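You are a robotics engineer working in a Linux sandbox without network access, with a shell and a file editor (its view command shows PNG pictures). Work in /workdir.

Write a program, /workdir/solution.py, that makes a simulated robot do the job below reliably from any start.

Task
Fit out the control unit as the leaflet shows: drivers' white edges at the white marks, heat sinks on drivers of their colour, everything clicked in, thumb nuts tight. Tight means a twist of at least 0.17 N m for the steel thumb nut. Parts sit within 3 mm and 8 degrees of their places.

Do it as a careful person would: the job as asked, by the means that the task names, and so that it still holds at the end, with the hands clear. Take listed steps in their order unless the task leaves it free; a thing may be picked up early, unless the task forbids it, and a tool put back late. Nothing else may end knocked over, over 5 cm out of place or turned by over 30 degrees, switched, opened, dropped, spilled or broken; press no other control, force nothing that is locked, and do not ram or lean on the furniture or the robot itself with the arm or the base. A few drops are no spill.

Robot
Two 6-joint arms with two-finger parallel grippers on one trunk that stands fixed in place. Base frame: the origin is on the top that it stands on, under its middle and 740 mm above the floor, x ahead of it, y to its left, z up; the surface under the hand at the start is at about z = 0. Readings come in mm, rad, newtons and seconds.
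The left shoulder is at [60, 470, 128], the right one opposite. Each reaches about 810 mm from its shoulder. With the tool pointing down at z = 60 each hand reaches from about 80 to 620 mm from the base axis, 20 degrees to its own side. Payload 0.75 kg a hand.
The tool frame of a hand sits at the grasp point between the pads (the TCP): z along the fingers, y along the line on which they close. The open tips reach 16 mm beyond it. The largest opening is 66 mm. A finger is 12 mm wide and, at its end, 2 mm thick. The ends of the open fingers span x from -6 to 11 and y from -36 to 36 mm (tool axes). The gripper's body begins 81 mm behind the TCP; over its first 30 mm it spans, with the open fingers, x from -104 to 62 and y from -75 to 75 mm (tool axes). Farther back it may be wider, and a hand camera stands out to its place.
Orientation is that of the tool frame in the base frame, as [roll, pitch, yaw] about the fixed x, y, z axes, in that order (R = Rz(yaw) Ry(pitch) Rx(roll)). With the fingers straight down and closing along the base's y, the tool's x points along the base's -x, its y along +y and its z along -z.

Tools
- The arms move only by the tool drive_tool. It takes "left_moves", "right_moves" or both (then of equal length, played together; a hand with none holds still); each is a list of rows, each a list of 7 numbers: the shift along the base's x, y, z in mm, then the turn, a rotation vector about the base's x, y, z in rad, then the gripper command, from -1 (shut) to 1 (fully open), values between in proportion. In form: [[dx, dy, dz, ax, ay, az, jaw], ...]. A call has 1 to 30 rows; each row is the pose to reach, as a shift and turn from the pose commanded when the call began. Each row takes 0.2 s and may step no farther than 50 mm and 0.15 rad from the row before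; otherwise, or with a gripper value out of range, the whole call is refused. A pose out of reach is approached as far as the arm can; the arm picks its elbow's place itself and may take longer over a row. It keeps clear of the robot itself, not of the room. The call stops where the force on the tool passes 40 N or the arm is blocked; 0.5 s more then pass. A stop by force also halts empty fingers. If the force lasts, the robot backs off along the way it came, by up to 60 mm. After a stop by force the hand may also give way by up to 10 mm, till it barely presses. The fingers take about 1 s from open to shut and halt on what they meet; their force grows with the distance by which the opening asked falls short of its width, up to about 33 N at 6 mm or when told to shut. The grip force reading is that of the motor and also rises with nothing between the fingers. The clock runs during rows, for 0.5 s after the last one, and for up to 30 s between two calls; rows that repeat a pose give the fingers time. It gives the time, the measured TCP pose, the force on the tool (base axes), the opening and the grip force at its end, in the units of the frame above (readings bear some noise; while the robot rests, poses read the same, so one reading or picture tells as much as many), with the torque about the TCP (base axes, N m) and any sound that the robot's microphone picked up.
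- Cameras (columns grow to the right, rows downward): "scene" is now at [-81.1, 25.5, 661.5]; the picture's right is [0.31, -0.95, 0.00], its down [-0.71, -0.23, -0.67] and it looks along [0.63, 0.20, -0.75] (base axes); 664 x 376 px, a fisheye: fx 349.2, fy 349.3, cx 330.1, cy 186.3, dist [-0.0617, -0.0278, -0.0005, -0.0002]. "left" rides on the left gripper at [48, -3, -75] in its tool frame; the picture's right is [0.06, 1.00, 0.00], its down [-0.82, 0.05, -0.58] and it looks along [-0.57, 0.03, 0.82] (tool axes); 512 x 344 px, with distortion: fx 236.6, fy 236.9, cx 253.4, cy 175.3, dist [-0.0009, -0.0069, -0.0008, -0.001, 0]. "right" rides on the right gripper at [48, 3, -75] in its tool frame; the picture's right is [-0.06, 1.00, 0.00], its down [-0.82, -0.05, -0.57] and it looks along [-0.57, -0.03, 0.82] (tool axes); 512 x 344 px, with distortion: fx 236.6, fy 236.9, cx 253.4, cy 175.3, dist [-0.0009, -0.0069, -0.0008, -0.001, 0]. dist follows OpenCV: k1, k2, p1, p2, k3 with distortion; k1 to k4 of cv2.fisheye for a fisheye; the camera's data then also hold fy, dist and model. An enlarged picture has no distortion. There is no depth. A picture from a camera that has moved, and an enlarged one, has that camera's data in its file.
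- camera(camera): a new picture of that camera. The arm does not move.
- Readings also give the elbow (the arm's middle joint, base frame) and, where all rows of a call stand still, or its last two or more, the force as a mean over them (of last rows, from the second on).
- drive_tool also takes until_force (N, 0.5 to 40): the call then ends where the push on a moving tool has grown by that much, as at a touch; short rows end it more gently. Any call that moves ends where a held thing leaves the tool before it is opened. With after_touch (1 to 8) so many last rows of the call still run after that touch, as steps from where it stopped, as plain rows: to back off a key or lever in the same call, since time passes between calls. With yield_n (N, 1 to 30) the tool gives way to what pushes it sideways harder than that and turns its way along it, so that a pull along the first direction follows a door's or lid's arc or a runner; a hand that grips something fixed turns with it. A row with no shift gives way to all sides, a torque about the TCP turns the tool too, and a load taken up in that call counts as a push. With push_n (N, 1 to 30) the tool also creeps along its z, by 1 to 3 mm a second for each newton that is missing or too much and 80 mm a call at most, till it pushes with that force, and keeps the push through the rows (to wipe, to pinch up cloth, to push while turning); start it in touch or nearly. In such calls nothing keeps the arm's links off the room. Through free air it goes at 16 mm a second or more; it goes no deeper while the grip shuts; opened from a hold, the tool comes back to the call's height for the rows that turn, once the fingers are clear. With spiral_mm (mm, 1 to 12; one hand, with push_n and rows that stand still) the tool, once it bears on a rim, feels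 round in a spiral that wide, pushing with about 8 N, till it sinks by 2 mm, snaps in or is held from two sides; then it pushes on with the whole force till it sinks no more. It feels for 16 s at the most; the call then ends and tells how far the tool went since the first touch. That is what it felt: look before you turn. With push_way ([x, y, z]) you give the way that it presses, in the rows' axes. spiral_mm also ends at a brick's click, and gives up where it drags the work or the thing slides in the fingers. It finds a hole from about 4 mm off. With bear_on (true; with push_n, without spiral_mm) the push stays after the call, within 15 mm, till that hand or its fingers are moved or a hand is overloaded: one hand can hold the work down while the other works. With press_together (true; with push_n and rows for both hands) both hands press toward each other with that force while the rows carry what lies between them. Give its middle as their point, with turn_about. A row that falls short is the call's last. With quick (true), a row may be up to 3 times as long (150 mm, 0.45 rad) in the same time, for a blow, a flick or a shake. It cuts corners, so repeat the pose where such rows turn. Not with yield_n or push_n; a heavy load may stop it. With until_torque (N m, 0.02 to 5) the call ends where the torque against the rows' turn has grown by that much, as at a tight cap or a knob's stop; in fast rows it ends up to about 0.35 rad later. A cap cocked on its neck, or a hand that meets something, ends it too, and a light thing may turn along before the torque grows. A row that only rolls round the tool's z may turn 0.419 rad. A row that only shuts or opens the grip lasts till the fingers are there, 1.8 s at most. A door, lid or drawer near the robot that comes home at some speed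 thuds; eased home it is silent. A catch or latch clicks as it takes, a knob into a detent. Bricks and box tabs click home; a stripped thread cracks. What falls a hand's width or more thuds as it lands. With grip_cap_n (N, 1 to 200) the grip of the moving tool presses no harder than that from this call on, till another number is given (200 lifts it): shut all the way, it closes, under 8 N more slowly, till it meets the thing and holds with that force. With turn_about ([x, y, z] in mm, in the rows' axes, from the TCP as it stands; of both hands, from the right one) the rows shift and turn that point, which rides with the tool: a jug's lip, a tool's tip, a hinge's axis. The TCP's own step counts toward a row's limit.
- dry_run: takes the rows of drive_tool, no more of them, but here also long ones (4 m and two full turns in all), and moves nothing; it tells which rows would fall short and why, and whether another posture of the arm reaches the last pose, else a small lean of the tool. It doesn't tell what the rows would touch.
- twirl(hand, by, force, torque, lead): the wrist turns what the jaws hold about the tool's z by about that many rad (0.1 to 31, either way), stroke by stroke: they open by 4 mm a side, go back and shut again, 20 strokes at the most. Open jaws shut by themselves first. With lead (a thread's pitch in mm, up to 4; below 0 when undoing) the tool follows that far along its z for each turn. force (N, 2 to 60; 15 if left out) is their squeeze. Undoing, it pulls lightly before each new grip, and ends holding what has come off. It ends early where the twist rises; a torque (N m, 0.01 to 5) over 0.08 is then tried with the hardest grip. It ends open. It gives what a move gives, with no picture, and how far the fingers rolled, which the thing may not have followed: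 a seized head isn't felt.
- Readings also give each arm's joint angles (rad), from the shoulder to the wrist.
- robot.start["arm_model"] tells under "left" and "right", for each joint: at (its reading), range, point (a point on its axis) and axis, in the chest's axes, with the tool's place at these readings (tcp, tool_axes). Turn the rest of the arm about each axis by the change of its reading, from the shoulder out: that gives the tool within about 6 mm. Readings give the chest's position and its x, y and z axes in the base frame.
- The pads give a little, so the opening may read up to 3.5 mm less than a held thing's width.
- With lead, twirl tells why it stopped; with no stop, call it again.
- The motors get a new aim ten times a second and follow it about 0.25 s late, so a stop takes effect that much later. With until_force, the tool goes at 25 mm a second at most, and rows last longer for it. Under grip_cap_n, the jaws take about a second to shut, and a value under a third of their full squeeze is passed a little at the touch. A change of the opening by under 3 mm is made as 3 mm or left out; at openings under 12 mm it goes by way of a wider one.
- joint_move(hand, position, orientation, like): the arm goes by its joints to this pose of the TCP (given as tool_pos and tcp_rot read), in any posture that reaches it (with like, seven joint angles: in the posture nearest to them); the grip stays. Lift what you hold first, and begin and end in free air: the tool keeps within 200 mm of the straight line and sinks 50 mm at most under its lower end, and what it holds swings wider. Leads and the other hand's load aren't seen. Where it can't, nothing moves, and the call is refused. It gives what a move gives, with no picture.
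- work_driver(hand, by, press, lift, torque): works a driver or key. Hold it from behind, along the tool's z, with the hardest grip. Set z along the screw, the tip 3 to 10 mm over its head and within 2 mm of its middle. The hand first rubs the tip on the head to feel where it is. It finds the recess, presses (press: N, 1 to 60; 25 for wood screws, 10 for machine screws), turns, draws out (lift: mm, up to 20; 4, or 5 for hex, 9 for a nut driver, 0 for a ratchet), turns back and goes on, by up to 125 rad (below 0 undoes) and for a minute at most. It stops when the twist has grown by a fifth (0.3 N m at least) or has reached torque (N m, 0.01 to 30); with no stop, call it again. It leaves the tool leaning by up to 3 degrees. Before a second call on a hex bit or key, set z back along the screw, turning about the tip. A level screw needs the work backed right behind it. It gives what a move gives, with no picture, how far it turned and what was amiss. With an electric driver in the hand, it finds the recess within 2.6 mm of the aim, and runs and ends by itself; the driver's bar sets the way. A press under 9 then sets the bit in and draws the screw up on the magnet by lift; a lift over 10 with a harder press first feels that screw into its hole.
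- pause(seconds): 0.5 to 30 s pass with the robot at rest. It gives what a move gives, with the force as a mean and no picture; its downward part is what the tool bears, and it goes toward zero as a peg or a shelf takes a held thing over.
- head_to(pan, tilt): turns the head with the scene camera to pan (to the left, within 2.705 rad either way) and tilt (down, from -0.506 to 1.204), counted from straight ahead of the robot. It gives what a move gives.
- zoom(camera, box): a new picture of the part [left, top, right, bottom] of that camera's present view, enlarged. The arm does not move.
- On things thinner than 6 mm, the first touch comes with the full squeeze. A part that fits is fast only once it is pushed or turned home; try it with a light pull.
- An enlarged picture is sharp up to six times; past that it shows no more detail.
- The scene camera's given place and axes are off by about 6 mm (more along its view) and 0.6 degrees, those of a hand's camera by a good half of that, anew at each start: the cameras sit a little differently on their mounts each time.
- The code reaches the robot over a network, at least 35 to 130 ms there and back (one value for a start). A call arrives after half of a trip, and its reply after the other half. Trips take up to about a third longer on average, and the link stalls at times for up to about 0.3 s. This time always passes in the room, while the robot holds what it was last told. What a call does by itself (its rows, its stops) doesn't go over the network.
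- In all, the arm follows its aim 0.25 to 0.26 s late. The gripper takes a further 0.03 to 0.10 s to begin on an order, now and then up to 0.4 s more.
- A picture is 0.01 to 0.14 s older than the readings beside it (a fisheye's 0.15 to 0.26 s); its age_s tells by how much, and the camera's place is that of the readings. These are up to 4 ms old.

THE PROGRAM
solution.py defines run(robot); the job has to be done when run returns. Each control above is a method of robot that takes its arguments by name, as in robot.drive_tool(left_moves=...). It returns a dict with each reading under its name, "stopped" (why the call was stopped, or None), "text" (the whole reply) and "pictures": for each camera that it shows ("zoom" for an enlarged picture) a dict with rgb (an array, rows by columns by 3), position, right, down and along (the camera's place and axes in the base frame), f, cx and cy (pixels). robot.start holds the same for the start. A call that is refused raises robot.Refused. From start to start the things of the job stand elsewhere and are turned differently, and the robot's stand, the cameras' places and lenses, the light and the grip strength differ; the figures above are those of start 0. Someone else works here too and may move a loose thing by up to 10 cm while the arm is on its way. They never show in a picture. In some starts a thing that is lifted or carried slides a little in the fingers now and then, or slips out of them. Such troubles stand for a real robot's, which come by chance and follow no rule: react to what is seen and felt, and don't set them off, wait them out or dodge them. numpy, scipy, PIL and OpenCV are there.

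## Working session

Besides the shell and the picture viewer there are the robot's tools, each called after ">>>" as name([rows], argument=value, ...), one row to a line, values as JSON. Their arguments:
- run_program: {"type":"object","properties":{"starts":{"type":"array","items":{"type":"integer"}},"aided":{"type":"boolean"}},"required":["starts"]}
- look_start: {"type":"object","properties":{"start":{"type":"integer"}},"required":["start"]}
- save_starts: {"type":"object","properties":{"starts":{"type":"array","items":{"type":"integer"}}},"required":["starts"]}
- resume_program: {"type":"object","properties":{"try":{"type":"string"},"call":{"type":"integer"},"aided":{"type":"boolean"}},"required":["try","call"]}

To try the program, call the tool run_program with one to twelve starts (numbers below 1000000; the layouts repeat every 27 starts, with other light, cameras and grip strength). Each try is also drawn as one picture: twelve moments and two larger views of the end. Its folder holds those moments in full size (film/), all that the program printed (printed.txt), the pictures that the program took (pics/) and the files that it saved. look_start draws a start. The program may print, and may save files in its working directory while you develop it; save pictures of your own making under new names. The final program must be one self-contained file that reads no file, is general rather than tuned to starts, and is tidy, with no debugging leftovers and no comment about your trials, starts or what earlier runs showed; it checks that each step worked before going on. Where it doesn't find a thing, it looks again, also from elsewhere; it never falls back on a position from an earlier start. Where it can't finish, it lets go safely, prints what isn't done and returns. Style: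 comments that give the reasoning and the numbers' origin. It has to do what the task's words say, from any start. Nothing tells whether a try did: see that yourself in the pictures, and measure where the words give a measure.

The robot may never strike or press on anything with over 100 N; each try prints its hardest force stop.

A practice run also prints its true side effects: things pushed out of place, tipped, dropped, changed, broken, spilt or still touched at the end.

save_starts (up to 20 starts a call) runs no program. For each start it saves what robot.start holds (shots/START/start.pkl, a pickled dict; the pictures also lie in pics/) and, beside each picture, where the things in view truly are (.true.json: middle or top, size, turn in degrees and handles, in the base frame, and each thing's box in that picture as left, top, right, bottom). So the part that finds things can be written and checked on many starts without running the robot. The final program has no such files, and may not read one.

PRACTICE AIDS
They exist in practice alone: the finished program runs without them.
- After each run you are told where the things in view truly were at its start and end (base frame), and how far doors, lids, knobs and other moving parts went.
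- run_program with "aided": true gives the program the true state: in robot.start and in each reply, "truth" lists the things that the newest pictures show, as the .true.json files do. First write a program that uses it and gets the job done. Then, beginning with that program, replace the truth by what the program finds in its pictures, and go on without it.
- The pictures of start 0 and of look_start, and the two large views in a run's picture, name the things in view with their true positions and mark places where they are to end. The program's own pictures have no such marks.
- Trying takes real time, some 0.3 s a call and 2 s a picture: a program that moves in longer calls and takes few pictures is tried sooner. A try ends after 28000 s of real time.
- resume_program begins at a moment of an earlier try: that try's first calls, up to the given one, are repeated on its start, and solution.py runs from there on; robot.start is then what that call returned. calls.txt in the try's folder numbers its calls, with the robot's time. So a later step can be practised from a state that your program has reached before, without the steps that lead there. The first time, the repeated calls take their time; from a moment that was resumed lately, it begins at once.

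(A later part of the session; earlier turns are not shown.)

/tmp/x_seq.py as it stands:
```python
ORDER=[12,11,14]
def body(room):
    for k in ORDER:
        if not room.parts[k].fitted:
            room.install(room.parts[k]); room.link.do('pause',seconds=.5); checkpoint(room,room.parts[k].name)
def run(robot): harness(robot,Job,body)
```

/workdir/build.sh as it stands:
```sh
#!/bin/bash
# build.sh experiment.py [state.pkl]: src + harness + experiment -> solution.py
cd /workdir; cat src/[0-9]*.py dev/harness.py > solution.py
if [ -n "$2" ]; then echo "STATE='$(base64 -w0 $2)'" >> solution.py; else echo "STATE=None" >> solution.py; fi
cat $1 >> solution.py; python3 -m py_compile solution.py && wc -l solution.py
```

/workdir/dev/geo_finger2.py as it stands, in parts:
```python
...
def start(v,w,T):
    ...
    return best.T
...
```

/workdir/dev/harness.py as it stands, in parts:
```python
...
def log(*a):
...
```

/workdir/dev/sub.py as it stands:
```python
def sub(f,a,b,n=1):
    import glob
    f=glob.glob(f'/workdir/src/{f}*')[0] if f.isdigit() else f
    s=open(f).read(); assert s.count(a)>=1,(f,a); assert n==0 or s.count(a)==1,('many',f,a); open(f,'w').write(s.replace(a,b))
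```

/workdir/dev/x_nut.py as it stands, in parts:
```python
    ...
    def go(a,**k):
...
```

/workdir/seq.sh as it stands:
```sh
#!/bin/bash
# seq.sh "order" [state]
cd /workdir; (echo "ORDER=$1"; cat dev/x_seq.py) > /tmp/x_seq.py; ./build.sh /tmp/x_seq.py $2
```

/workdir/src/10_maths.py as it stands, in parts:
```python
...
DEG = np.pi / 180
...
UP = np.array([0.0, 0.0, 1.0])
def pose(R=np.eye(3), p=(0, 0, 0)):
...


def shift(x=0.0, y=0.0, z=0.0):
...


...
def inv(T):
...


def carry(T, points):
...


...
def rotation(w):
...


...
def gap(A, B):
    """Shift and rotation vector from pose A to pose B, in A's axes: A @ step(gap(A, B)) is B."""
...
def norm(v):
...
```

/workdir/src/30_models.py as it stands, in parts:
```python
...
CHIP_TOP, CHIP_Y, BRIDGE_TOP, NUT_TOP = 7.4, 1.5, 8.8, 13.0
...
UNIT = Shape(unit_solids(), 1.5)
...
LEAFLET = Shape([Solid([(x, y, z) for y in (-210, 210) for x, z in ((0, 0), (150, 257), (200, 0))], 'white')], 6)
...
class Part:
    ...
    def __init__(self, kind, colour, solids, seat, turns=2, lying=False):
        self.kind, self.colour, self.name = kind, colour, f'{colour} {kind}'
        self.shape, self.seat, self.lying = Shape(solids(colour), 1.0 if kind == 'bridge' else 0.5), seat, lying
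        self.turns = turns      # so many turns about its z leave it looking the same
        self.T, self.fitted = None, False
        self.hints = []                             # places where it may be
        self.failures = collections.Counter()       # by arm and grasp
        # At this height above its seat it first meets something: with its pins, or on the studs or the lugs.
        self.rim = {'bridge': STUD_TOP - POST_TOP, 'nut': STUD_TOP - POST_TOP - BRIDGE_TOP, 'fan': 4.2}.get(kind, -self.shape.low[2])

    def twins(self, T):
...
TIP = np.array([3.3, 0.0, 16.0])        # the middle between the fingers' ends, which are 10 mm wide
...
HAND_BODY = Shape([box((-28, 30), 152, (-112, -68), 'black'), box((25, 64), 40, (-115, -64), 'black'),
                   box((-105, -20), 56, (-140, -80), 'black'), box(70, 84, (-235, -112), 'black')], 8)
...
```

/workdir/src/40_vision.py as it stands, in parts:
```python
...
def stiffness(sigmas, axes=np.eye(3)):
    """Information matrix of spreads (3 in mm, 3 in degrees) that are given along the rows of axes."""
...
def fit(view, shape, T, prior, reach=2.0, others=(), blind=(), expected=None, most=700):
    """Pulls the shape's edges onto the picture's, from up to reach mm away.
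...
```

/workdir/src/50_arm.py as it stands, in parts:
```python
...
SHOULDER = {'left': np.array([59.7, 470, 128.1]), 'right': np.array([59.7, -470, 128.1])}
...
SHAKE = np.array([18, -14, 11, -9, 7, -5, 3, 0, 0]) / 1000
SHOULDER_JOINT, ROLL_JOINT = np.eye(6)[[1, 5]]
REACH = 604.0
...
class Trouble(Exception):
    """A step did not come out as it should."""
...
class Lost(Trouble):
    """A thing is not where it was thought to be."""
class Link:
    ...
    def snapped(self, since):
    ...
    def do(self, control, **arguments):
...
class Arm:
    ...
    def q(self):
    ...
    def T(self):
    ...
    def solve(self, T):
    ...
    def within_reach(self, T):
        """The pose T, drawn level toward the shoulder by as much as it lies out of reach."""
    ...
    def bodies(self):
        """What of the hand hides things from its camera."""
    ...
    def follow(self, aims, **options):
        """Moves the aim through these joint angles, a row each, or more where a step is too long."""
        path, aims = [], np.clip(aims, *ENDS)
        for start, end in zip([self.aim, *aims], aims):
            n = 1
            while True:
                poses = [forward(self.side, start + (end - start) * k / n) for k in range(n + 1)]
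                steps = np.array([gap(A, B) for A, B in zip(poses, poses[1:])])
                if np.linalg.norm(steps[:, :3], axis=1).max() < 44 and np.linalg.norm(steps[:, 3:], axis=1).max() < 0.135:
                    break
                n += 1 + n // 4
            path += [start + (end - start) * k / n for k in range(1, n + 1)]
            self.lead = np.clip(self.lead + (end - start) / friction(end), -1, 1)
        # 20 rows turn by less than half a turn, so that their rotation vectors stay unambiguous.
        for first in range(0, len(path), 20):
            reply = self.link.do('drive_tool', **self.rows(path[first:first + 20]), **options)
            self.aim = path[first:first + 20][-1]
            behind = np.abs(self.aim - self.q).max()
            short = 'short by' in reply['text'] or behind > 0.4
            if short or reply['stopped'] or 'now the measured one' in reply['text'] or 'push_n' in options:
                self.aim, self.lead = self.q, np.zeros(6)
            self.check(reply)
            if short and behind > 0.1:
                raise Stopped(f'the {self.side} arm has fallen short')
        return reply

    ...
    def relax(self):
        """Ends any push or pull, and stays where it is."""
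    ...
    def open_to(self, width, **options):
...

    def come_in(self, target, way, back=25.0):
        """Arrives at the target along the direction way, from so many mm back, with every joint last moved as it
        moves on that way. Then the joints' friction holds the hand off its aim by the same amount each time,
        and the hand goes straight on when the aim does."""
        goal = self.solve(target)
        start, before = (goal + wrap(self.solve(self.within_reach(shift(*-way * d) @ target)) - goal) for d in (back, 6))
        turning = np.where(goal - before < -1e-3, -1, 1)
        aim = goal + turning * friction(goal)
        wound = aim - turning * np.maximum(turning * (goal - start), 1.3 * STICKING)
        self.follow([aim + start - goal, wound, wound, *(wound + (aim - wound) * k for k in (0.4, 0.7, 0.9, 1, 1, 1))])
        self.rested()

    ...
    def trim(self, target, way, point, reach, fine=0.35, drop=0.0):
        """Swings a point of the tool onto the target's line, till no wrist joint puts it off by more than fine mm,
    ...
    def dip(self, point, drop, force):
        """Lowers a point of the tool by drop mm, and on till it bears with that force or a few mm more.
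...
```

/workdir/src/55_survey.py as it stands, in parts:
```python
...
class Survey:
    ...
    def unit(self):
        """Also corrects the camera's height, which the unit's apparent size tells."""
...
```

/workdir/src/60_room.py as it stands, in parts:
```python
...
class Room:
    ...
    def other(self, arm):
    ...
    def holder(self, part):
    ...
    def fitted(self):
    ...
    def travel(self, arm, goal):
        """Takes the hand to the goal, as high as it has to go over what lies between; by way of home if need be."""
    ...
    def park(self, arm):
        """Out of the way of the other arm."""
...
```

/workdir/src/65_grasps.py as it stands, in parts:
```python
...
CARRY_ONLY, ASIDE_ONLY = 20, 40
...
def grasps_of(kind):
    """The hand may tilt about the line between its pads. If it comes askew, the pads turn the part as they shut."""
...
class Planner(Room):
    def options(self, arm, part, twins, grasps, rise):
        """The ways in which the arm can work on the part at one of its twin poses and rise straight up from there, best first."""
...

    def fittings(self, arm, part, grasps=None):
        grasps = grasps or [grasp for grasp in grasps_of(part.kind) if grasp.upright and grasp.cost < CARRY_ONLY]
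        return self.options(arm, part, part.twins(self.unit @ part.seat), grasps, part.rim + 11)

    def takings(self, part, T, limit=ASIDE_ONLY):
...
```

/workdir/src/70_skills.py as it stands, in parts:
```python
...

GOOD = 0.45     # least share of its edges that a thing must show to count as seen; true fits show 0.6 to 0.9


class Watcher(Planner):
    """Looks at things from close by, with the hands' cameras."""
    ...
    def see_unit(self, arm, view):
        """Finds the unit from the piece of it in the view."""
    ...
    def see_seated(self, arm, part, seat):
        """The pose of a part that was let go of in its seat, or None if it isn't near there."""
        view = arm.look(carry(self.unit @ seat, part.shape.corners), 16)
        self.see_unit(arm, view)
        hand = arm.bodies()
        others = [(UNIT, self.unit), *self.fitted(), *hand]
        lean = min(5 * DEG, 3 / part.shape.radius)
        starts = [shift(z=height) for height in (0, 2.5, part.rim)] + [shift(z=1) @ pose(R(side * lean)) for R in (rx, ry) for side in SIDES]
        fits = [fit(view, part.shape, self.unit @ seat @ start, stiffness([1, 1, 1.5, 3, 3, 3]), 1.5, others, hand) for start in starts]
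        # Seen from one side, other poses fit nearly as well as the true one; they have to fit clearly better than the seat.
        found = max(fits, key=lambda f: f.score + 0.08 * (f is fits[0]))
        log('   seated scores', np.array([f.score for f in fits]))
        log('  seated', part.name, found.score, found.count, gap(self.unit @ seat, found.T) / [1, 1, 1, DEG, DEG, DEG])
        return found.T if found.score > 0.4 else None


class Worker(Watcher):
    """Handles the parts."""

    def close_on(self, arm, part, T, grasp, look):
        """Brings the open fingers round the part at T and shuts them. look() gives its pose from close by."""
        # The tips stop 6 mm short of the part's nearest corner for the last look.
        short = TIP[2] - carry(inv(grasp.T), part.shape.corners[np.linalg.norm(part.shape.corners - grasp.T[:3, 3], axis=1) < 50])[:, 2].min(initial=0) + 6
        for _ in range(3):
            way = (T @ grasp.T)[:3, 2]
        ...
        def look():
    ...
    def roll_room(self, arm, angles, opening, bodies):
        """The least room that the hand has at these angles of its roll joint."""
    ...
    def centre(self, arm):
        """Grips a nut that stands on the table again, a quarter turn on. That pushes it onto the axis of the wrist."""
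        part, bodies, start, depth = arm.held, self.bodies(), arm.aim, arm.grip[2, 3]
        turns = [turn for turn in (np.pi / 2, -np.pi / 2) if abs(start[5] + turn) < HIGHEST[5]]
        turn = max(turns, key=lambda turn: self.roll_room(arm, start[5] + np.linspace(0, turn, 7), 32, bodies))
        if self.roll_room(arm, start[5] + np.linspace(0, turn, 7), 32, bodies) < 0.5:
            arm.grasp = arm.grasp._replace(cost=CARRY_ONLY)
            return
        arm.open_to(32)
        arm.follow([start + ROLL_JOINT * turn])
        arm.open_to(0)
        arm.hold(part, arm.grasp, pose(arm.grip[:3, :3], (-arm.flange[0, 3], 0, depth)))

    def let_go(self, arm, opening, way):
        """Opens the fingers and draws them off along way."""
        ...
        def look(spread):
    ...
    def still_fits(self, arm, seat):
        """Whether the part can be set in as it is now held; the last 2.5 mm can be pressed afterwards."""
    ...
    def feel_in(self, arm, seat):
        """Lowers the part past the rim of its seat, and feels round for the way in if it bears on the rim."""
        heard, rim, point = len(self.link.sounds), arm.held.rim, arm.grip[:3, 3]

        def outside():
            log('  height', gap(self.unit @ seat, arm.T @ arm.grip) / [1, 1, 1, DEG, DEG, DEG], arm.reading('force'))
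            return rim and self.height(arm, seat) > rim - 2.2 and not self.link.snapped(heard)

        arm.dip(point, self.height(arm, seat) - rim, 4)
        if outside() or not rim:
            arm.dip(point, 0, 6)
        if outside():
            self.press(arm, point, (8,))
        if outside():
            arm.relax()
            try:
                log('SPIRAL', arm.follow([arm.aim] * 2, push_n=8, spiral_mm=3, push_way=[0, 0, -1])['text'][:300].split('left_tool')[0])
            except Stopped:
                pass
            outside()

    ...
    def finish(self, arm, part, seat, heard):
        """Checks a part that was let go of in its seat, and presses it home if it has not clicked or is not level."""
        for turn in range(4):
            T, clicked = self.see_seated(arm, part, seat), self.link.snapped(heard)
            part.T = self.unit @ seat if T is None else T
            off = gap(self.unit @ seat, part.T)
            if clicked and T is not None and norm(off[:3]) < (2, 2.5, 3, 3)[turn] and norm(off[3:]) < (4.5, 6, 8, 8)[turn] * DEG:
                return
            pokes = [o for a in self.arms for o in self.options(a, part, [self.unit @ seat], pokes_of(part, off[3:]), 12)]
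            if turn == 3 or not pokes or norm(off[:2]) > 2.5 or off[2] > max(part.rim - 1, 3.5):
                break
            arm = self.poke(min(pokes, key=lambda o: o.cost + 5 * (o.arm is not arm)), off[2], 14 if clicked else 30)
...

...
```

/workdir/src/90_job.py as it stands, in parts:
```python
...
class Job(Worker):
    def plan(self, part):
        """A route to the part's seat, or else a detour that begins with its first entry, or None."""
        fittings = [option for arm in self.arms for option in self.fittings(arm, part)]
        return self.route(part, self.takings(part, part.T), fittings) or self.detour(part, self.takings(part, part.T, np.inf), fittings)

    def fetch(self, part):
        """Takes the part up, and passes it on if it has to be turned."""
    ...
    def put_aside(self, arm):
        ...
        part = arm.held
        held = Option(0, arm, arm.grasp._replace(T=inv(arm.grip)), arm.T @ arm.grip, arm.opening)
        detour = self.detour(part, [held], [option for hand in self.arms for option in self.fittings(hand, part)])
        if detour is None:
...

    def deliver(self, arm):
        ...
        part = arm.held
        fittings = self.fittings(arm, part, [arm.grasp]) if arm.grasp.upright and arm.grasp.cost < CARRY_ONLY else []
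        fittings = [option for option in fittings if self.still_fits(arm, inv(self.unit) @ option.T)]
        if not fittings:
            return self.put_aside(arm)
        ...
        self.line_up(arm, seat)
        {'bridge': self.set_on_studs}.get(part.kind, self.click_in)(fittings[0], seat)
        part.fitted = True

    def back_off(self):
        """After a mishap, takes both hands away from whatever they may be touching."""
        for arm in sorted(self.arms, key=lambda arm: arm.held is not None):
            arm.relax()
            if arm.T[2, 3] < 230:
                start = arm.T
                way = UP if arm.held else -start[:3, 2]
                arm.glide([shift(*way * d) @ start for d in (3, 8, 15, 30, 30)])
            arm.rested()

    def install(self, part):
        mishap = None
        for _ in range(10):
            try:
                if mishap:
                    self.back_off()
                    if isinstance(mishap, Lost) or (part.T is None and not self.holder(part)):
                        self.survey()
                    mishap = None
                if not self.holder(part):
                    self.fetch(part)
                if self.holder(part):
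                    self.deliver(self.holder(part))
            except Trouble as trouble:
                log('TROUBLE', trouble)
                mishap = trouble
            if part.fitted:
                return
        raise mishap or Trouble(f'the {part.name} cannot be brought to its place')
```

```bash
cd /workdir; python3 - <<'E'
exec(open('dev/sub.py').read())
sub('50',"""                if np.linalg.norm(steps[:, :3], axis=1).max() < 44 and np.linalg.norm(steps[:, 3:], axis=1).max() < 0.135:
""","""                turn = 0.135 if np.abs(end - start)[:5].max() > 1e-9 else 0.3        # a mere roll may be faster
                if np.linalg.norm(steps[:, :3], axis=1).max() < 44 and np.linalg.norm(steps[:, 3:], axis=1).max() < turn:
""")
sub('50',"""    def come_in(self""","""    def roll_to(self, angle, **options):
        return self.follow([np.r_[self.aim[:5], angle]], **options)

    def come_in(self""")
sub('65',"""    def fittings(self, arm, part, grasps=None):
        grasps = grasps or [grasp for grasp in grasps_of(part.kind) if grasp.upright and grasp.cost < CARRY_ONLY]
        return self.options(arm, part, part.twins(self.unit @ part.seat), grasps, part.rim + 11)
""","""    def fittings(self, part):
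        \"\"\"The ways to set the part into its seat. A nut is turned about the tool's axis, so the hand can't tilt against
        it; where no arm reaches its stud upright, both lean a little, which the pads take up.\"\"\"
        seat, grasps = self.unit @ part.seat, [grasp for grasp in grasps_of(part.kind) if grasp.upright and grasp.cost < CARRY_ONLY]
        for lean in range(8) if part.kind == 'nut' else (0,):
            found = []
            for arm in self.arms:
                R = rotation(lean * DEG * unit(np.cross(UP, SHOULDER[arm.side] - seat[:3, 3]))) @ seat[:3, :3]
                found += self.options(arm, part, part.twins(pose(R, seat[:3, 3])), grasps, part.rim + 11)
            if found:
                break
        return sorted(found, key=lambda option: option.cost)
""")
sub('90',"fittings = [option for arm in self.arms for option in self.fittings(arm, part)]","fittings = self.fittings(part)")
sub('90',"[option for hand in self.arms for option in self.fittings(hand, part)]","self.fittings(part)")
sub('90',"""        fittings = self.fittings(arm, part, [arm.grasp]) if arm.grasp.upright and arm.grasp.cost < CARRY_ONLY else []
        fittings = [option for option in fittings if self.still_fits(arm, inv(self.unit) @ option.T)]
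""","""        fittings = [option for option in self.fittings(part) if option.arm is arm and option.grasp.number == arm.grasp.number
                    and self.still_fits(arm, inv(self.unit) @ option.T)]
""")
sub('90',"{'bridge': self.set_on_studs}","{'bridge': self.set_on_studs, 'nut': self.screw_on}")
sub('90',"""                if not self.holder(part):
                    self.fetch(part)
""","""                if part.on_stud:
                    self.tighten(self.reach_for(part), part)
                elif not self.holder(part):
                    self.fetch(part)
""")
sub('90',"""        part.fitted = True

""","""
""")
sub('30',"self.T, self.fitted = None, False","self.T, self.fitted, self.on_stud = None, False, False")
sub('70',"""        arm.follow([start + ROLL_JOINT * turn])
""","""        arm.roll_to(start[5] + turn)
""")
sub('70',"""            return rim and self.height(arm, seat) > rim - 2.2 and not self.link.snapped(heard)

        arm.dip(point, self.height(arm, seat) - rim, 4)""","""            return rim and self.height(arm, seat) > rim - sinking and not self.link.snapped(heard)

        arm.dip(point, max(self.height(arm, seat) - rim, 0), 4)""")
sub('70',"""        heard, rim, point = len(self.link.sounds), arm.held.rim, arm.grip[:3, 3]
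""","""        heard, rim, point = len(self.link.sounds), arm.held.rim, arm.grip[:3, 3]
        sinking = 1.1 if arm.held.kind == 'nut' else 2.2        # a nut meets its thread 3 mm down, the others go deeper
""")
sub('70',"""                pass
            outside()
""","""                pass
        return not outside()
""")
sub('70',"""            if clicked and T is not None and norm(off[:3]) < (2, 2.5, 3, 3)[turn] and norm(off[3:]) < (4.5, 6, 8, 8)[turn] * DEG:
                return
""","""            if clicked and T is not None and norm(off[:3]) < (2, 2.5, 3, 3)[turn] and norm(off[3:]) < (4.5, 6, 8, 8)[turn] * DEG:
                part.fitted = True
                return
""")
s=open('src/70_skills.py').read()
s+='''        part.fitted = True

    def screw_on(self, option, seat):
        arm, part = option.arm, option.arm.held
        if not self.feel_in(arm, seat):
            raise Trouble(f'the {part.name} does not go onto its stud')
        arm.held, part.T, part.on_stud = None, None, True
        self.tighten(arm, part)

    def reach_for(self, part):
        """Takes hold again of a nut that is on its stud, and tells with which arm."""
        option = self.fittings(part)[0]
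        arm, seat = option.arm, inv(self.unit) @ option.T
        self.park(self.other(arm))
        arm.open_to(NUT_OPENING + 6)
        for height in (45, 22):
            target = self.unit @ shift(z=height) @ seat @ option.grasp.T
            self.travel(arm, arm.solve(arm.within_reach(target)))
            arm.follow([arm.aim] * 2)
            self.see_unit(arm, arm.look(target[:3, 3] - UP * height, 40))
        target, point = self.unit @ seat @ option.grasp.T, TIP * [0, 0, 1]
        arm.trim(target, -UP, point, 15, 0.5, 20)
        arm.dip(point, carry(arm.T, point)[2] - carry(self.unit @ seat, (0, 0, 6))[2], 0)
        arm.open_to(0)
        return arm

    def tighten(self, arm, part):
        """Runs the nut down with the roll joint alone, while the other joints stay stuck where they are. Strokes of
        three quarters of a turn, or of one where there is no room, make each grip square to the last: so the
        fingers keep the hand centred. The pads slip at about 0.25 N m, and that is the twist the nut gets."""
        def tips():
            return carry(inv(self.unit @ part.seat) @ arm.T, TIP)[2]

        def twist(angle, **options):
            try:
                arm.roll_to(angle, **options)
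            except Stopped as stop:
                if 'force' in str(stop):
                    raise
                return True
            return False

        around = [(LEAFLET, self.leaflet), (HAND_BODY, self.other(arm).T)]
        strokes = [(-0.75 * np.pi, 0.75 * np.pi)] + [(arm.q[5] + a, arm.q[5] + a + np.pi / 2) for a in np.linspace(-np.pi / 2, 0, 5)]
        first, last = max(strokes, key=lambda s: min(self.roll_room(arm, np.linspace(s[0], s[1] + 0.3, 20), NUT_OPENING, around), 6) - 9 * (max(s[1], -s[0]) > 2.6))
        seated = []
        # Its M6 thread goes 1 mm a turn, and has 6 mm to go.
        for _ in range(round(10 * 2 * np.pi / (last - first))):
            if not 19 < arm.opening < 26:
                raise Trouble(f'the fingers have lost the {part.name}')
            # Unless the hand leans on it, the nut draws the light unit up off the table.
            arm.dip(TIP, 0, 4)
            if twist(max(last, arm.q[5]), until_torque=0.15) or seated:
                arm.dip(TIP, 0, 6)
                torques = []
                for _ in range(4):
                    twist(arm.aim[5] + 0.04)
                    torques.append(self.link.do('pause', seconds=0.5)[f'{arm.side}_ft_torque'] @ arm.T[:3, 2])
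                log('  torques', np.array(torques))
                seated = seated + [np.mean(torques)] if np.mean(torques) > 0.13 else []
            log('  stroke', tips(), carry(inv(self.unit @ part.seat) @ arm.T, [0, 0, 16])[:2], arm.q[5], arm.opening)
            arm.relax()
            if len(seated) >= (2 if max(seated, default=0) > NUT_TWIST else 5):
                break
            arm.open_to(NUT_OPENING)
            arm.roll_to(max(first, arm.q[5] - np.pi / 2) if seated else first)
            # The tips must stay off the bridge, or their rubbing would be felt as the nut's.
            for _ in range(3):
                if not 4 < tips() < 8:
                    arm.dip(TIP, tips() - 6, 0)
            arm.open_to(0)
        self.let_go(arm, NUT_OPENING + 6, UP)
        if max(seated, default=0) < NUT_TWIST or self.nut_height(arm, part) > 2:
            raise Trouble(f'the {part.name} is not tight')
        part.fitted = True
'''
open('src/70_skills.py','w').write(s)
sub('70',"""class Worker(Watcher):""","""    def nut_height(self, arm, part):
        \"\"\"How far above the bridge a nut stands on its stud.\"\"\"
        view = arm.look(carry(self.unit @ part.seat, (0, 0, NUT_TOP)), 45)
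        self.see_unit(arm, view)
        seat, hand = self.unit @ part.seat, arm.bodies()
        found = max((fit(view, part.shape, seat @ shift(z=height), stiffness([0.2, 0.2, 3, 0.1, 0.1, 0.1]), 1.5,
                         [(UNIT, self.unit), *self.fitted(), *hand], hand) for height in (0, 3, 6)), key=lambda f: f.score)
        log('  nut height', found.score, gap(seat, found.T))
        if found.score < 0.2:
            part.on_stud = False
            raise Lost(f'the {part.name} is not on its stud')
        return gap(seat, found.T)[2]


class Worker(Watcher):""")
sub('70',"""        return found.T if found.score > 0.4 else None


    def""","""        return found.T if found.score > 0.4 else None

    def""")
sub('70',"""true fits show 0.6 to 0.9
""","""true fits show 0.6 to 0.9
NUT_OPENING = 32
NUT_TWIST = 0.17 + 0.025        # N m: the task's twist, and the roll joint's own friction
""")
sub('70',"7), 32, bodies))","7), NUT_OPENING, bodies))")
sub('70',"7), 32, bodies) <","7), NUT_OPENING, bodies) <")
sub('70',"arm.open_to(32)","arm.open_to(NUT_OPENING)")
sub('50',"SHOULDER_JOINT, ROLL_JOINT = np.eye(6)[[1, 5]]","SHOULDER_JOINT = np.eye(6)[1]")
E
cat dev/x_seq.py; ./seq.sh "[15,16,17]" runs/033_start1/state_114.pkl
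```

```text
def body(room):
    for k in ORDER:
        if not room.parts[k].fitted:
            room.install(room.parts[k]); room.link.do('pause',seconds=.5); checkpoint(room,room.parts[k].name)
def run(robot): harness(robot,Job,body)
2239 solution.py
```

>>> resume_program(try="033_start1", call=114, aided=true)

```text
start 1: the program ran to its end; ended at 640 s after 301 calls; force stops 0; side effects: cu nut0 is still touched; picture: runs/042_start1/film.png
truly, at the start (base frame, mm): control unit middle [314.0, 46.0, 47.0], turned -174.0 degrees; fan bridge middle [384.0, 280.0, 7.0], turned -92.0 degrees; red motor driver middle [166.0, 261.0, 7.0], turned -22.0 degrees; green motor driver middle [180.0, 460.0, 7.0], turned 167.0 degrees; blue motor driver middle [147.0, 182.0, 7.0], turned -118.0 degrees; purple motor driver middle [97.0, 348.0, 7.0], turned 133.0 degrees; red heat sink middle [297.0, 353.0, 7.0], turned 80.0 degrees; green heat sink middle [240.0, 157.0, 7.0], turned -134.0 degrees; blue heat sink middle [221.0, 452.0, 7.0], turned 165.0 degrees; purple heat sink middle [308.0, 150.0, 7.0], turned -20.0 degrees; red blade fuse middle [366.0, -286.0, 3.0], turned 149.0 degrees; blue blade fuse middle [340.0, -93.0, 3.0], turned -143.0 degrees; yellow blade fuse middle [186.0, -63.0, 3.0], turned -167.0 degrees; relay middle [217.0, -302.0, 15.0], turned -95.0 degrees; green terminal block middle [127.0, -354.0, 6.0], turned -167.0 degrees; orange terminal block middle [152.0, -196.0, 6.0], turned 56.0 degrees
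truly, at the end (base frame, mm): control unit middle [324.0, 42.0, 47.0], turned -179.0 degrees; fan bridge middle [323.0, 20.0, 83.0], turned 1.0 degrees; red motor driver middle [166.0, 261.0, 7.0], turned -22.0 degrees; green motor driver middle [180.0, 460.0, 7.0], turned 167.0 degrees; blue motor driver middle [147.0, 182.0, 7.0], turned -118.0 degrees; purple motor driver middle [97.0, 348.0, 7.0], turned 133.0 degrees; green heat sink middle [240.0, 157.0, 7.0], turned -134.0 degrees; blue heat sink middle [221.0, 452.0, 7.0], turned 165.0 degrees; purple heat sink middle [308.0, 150.0, 7.0], turned -20.0 degrees; red blade fuse middle [366.0, -286.0, 3.0], turned 149.0 degrees; blue blade fuse middle [340.0, -93.0, 3.0], turned -143.0 degrees; yellow blade fuse middle [186.0, -63.0, 3.0], turned -167.0 degrees; relay middle [217.0, -302.0, 15.0], turned -95.0 degrees; green terminal block middle [127.0, -354.0, 6.0], turned -167.0 degrees; orange terminal block middle [152.0, -196.0, 6.0], turned 56.0 degrees; steel thumb nut middle [419.0, 21.0, 91.0], turned 106.0 degrees
0.02
[263]   travel left 1 6 30
[266]   unit 0.62 346 [-0.02 -0.4   0.08 -0.03  0.01 -0.1 ] z 0.07
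[266]     trim [-8.69  4.77  7.28]
[267]     trim [6.54 4.24 9.46]
[268]     trim [2.25 3.16 9.57]
[269]     trim [1.16 3.67 9.37]
[270]     trim [ 1.49 -7.59  7.91]
[275] STOPPED drive_tool stopped in row 3 (left hand): the torque grew by the amount asked; the commanded pose is now the measured one
[284]   torques [-0.16 -0.19 -0.18 -0.14]
[284]   stroke 4.74 [-1.24  1.4 ] -0.68 22.8
[291] STOPPED drive_tool stopped in row 3 (left hand): the torque grew by the amount asked; the commanded pose is now the measured one
[300]   torques [-0.19 -0.22 -0.24 -0.19]
[300]   stroke 4.41 [-0.94 -0.39] -2.18 22.6
[309] STOPPED drive_tool stopped in row 3 (left hand): the torque grew by the amount asked; the commanded pose is now the measured one
[318]   torques [-0.14 -0.17 -0.21 -0.19]
[318]   stroke 2.52 [-0.62  0.53] -2.24 22.8
[324] STOPPED drive_tool stopped in row 2 (left hand): the torque grew by the amount asked; the commanded pose is now the measured one
[333]   torques [-0.14 -0.2  -0.09 -0.11]
[333]   stroke 0.17 [-1.02 -0.05] -2.21 22.8
[340] STOPPED drive_tool stopped in row 2 (left hand): the torque grew by the amount asked; the commanded pose is now the measured one
[349]   torques [-0.13 -0.19 -0.2  -0.21]
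[349]   stroke 3.1 [-1.08 -1.13] -2.22 22.8
[355] STOPPED drive_tool stopped in row 2 (left hand): the torque grew by the amount asked; the commanded pose is now the measured one
[364]   torques [-0.15 -0.16 -0.19 -0.18]
[364]   stroke 4.66 [-0.5  -0.43] -2.21 22.8
[373] STOPPED drive_tool stopped in row 2 (left hand): the torque grew by the amount asked; the commanded pose is now the measured one
[382]   torques [-0.09 -0.1  -0.07 -0.13]
[382]   stroke 6.56 [-1.01 -6.05] -2.25 22.8
[389] STOPPED drive_tool stopped in row 3 (left hand): the torque grew by the amount asked; the commanded pose is now the measured one
[398]   torques [-0.2  -0.21 -0.26 -0.2 ]
[398]   stroke 0.99 [-2.87 -5.95] -2.15 22.6
[407] STOPPED drive_tool stopped in row 3 (left hand): the torque grew by the amount asked; the commanded pose is now the measured one
EXC ['File "solution.py", line 2043, in twist', 'File "solution.py", line 974, in roll_to', 'File "solution.py", line 2190, in follow', 'File "solution.py", line 937, in follow', 'File "solution.py", line 814, in do', 'File "solution.py", line 2181, in g', 'SystemError: dev limit']
[415] END real 418.37 cpu 19.41 sim 639.2
```

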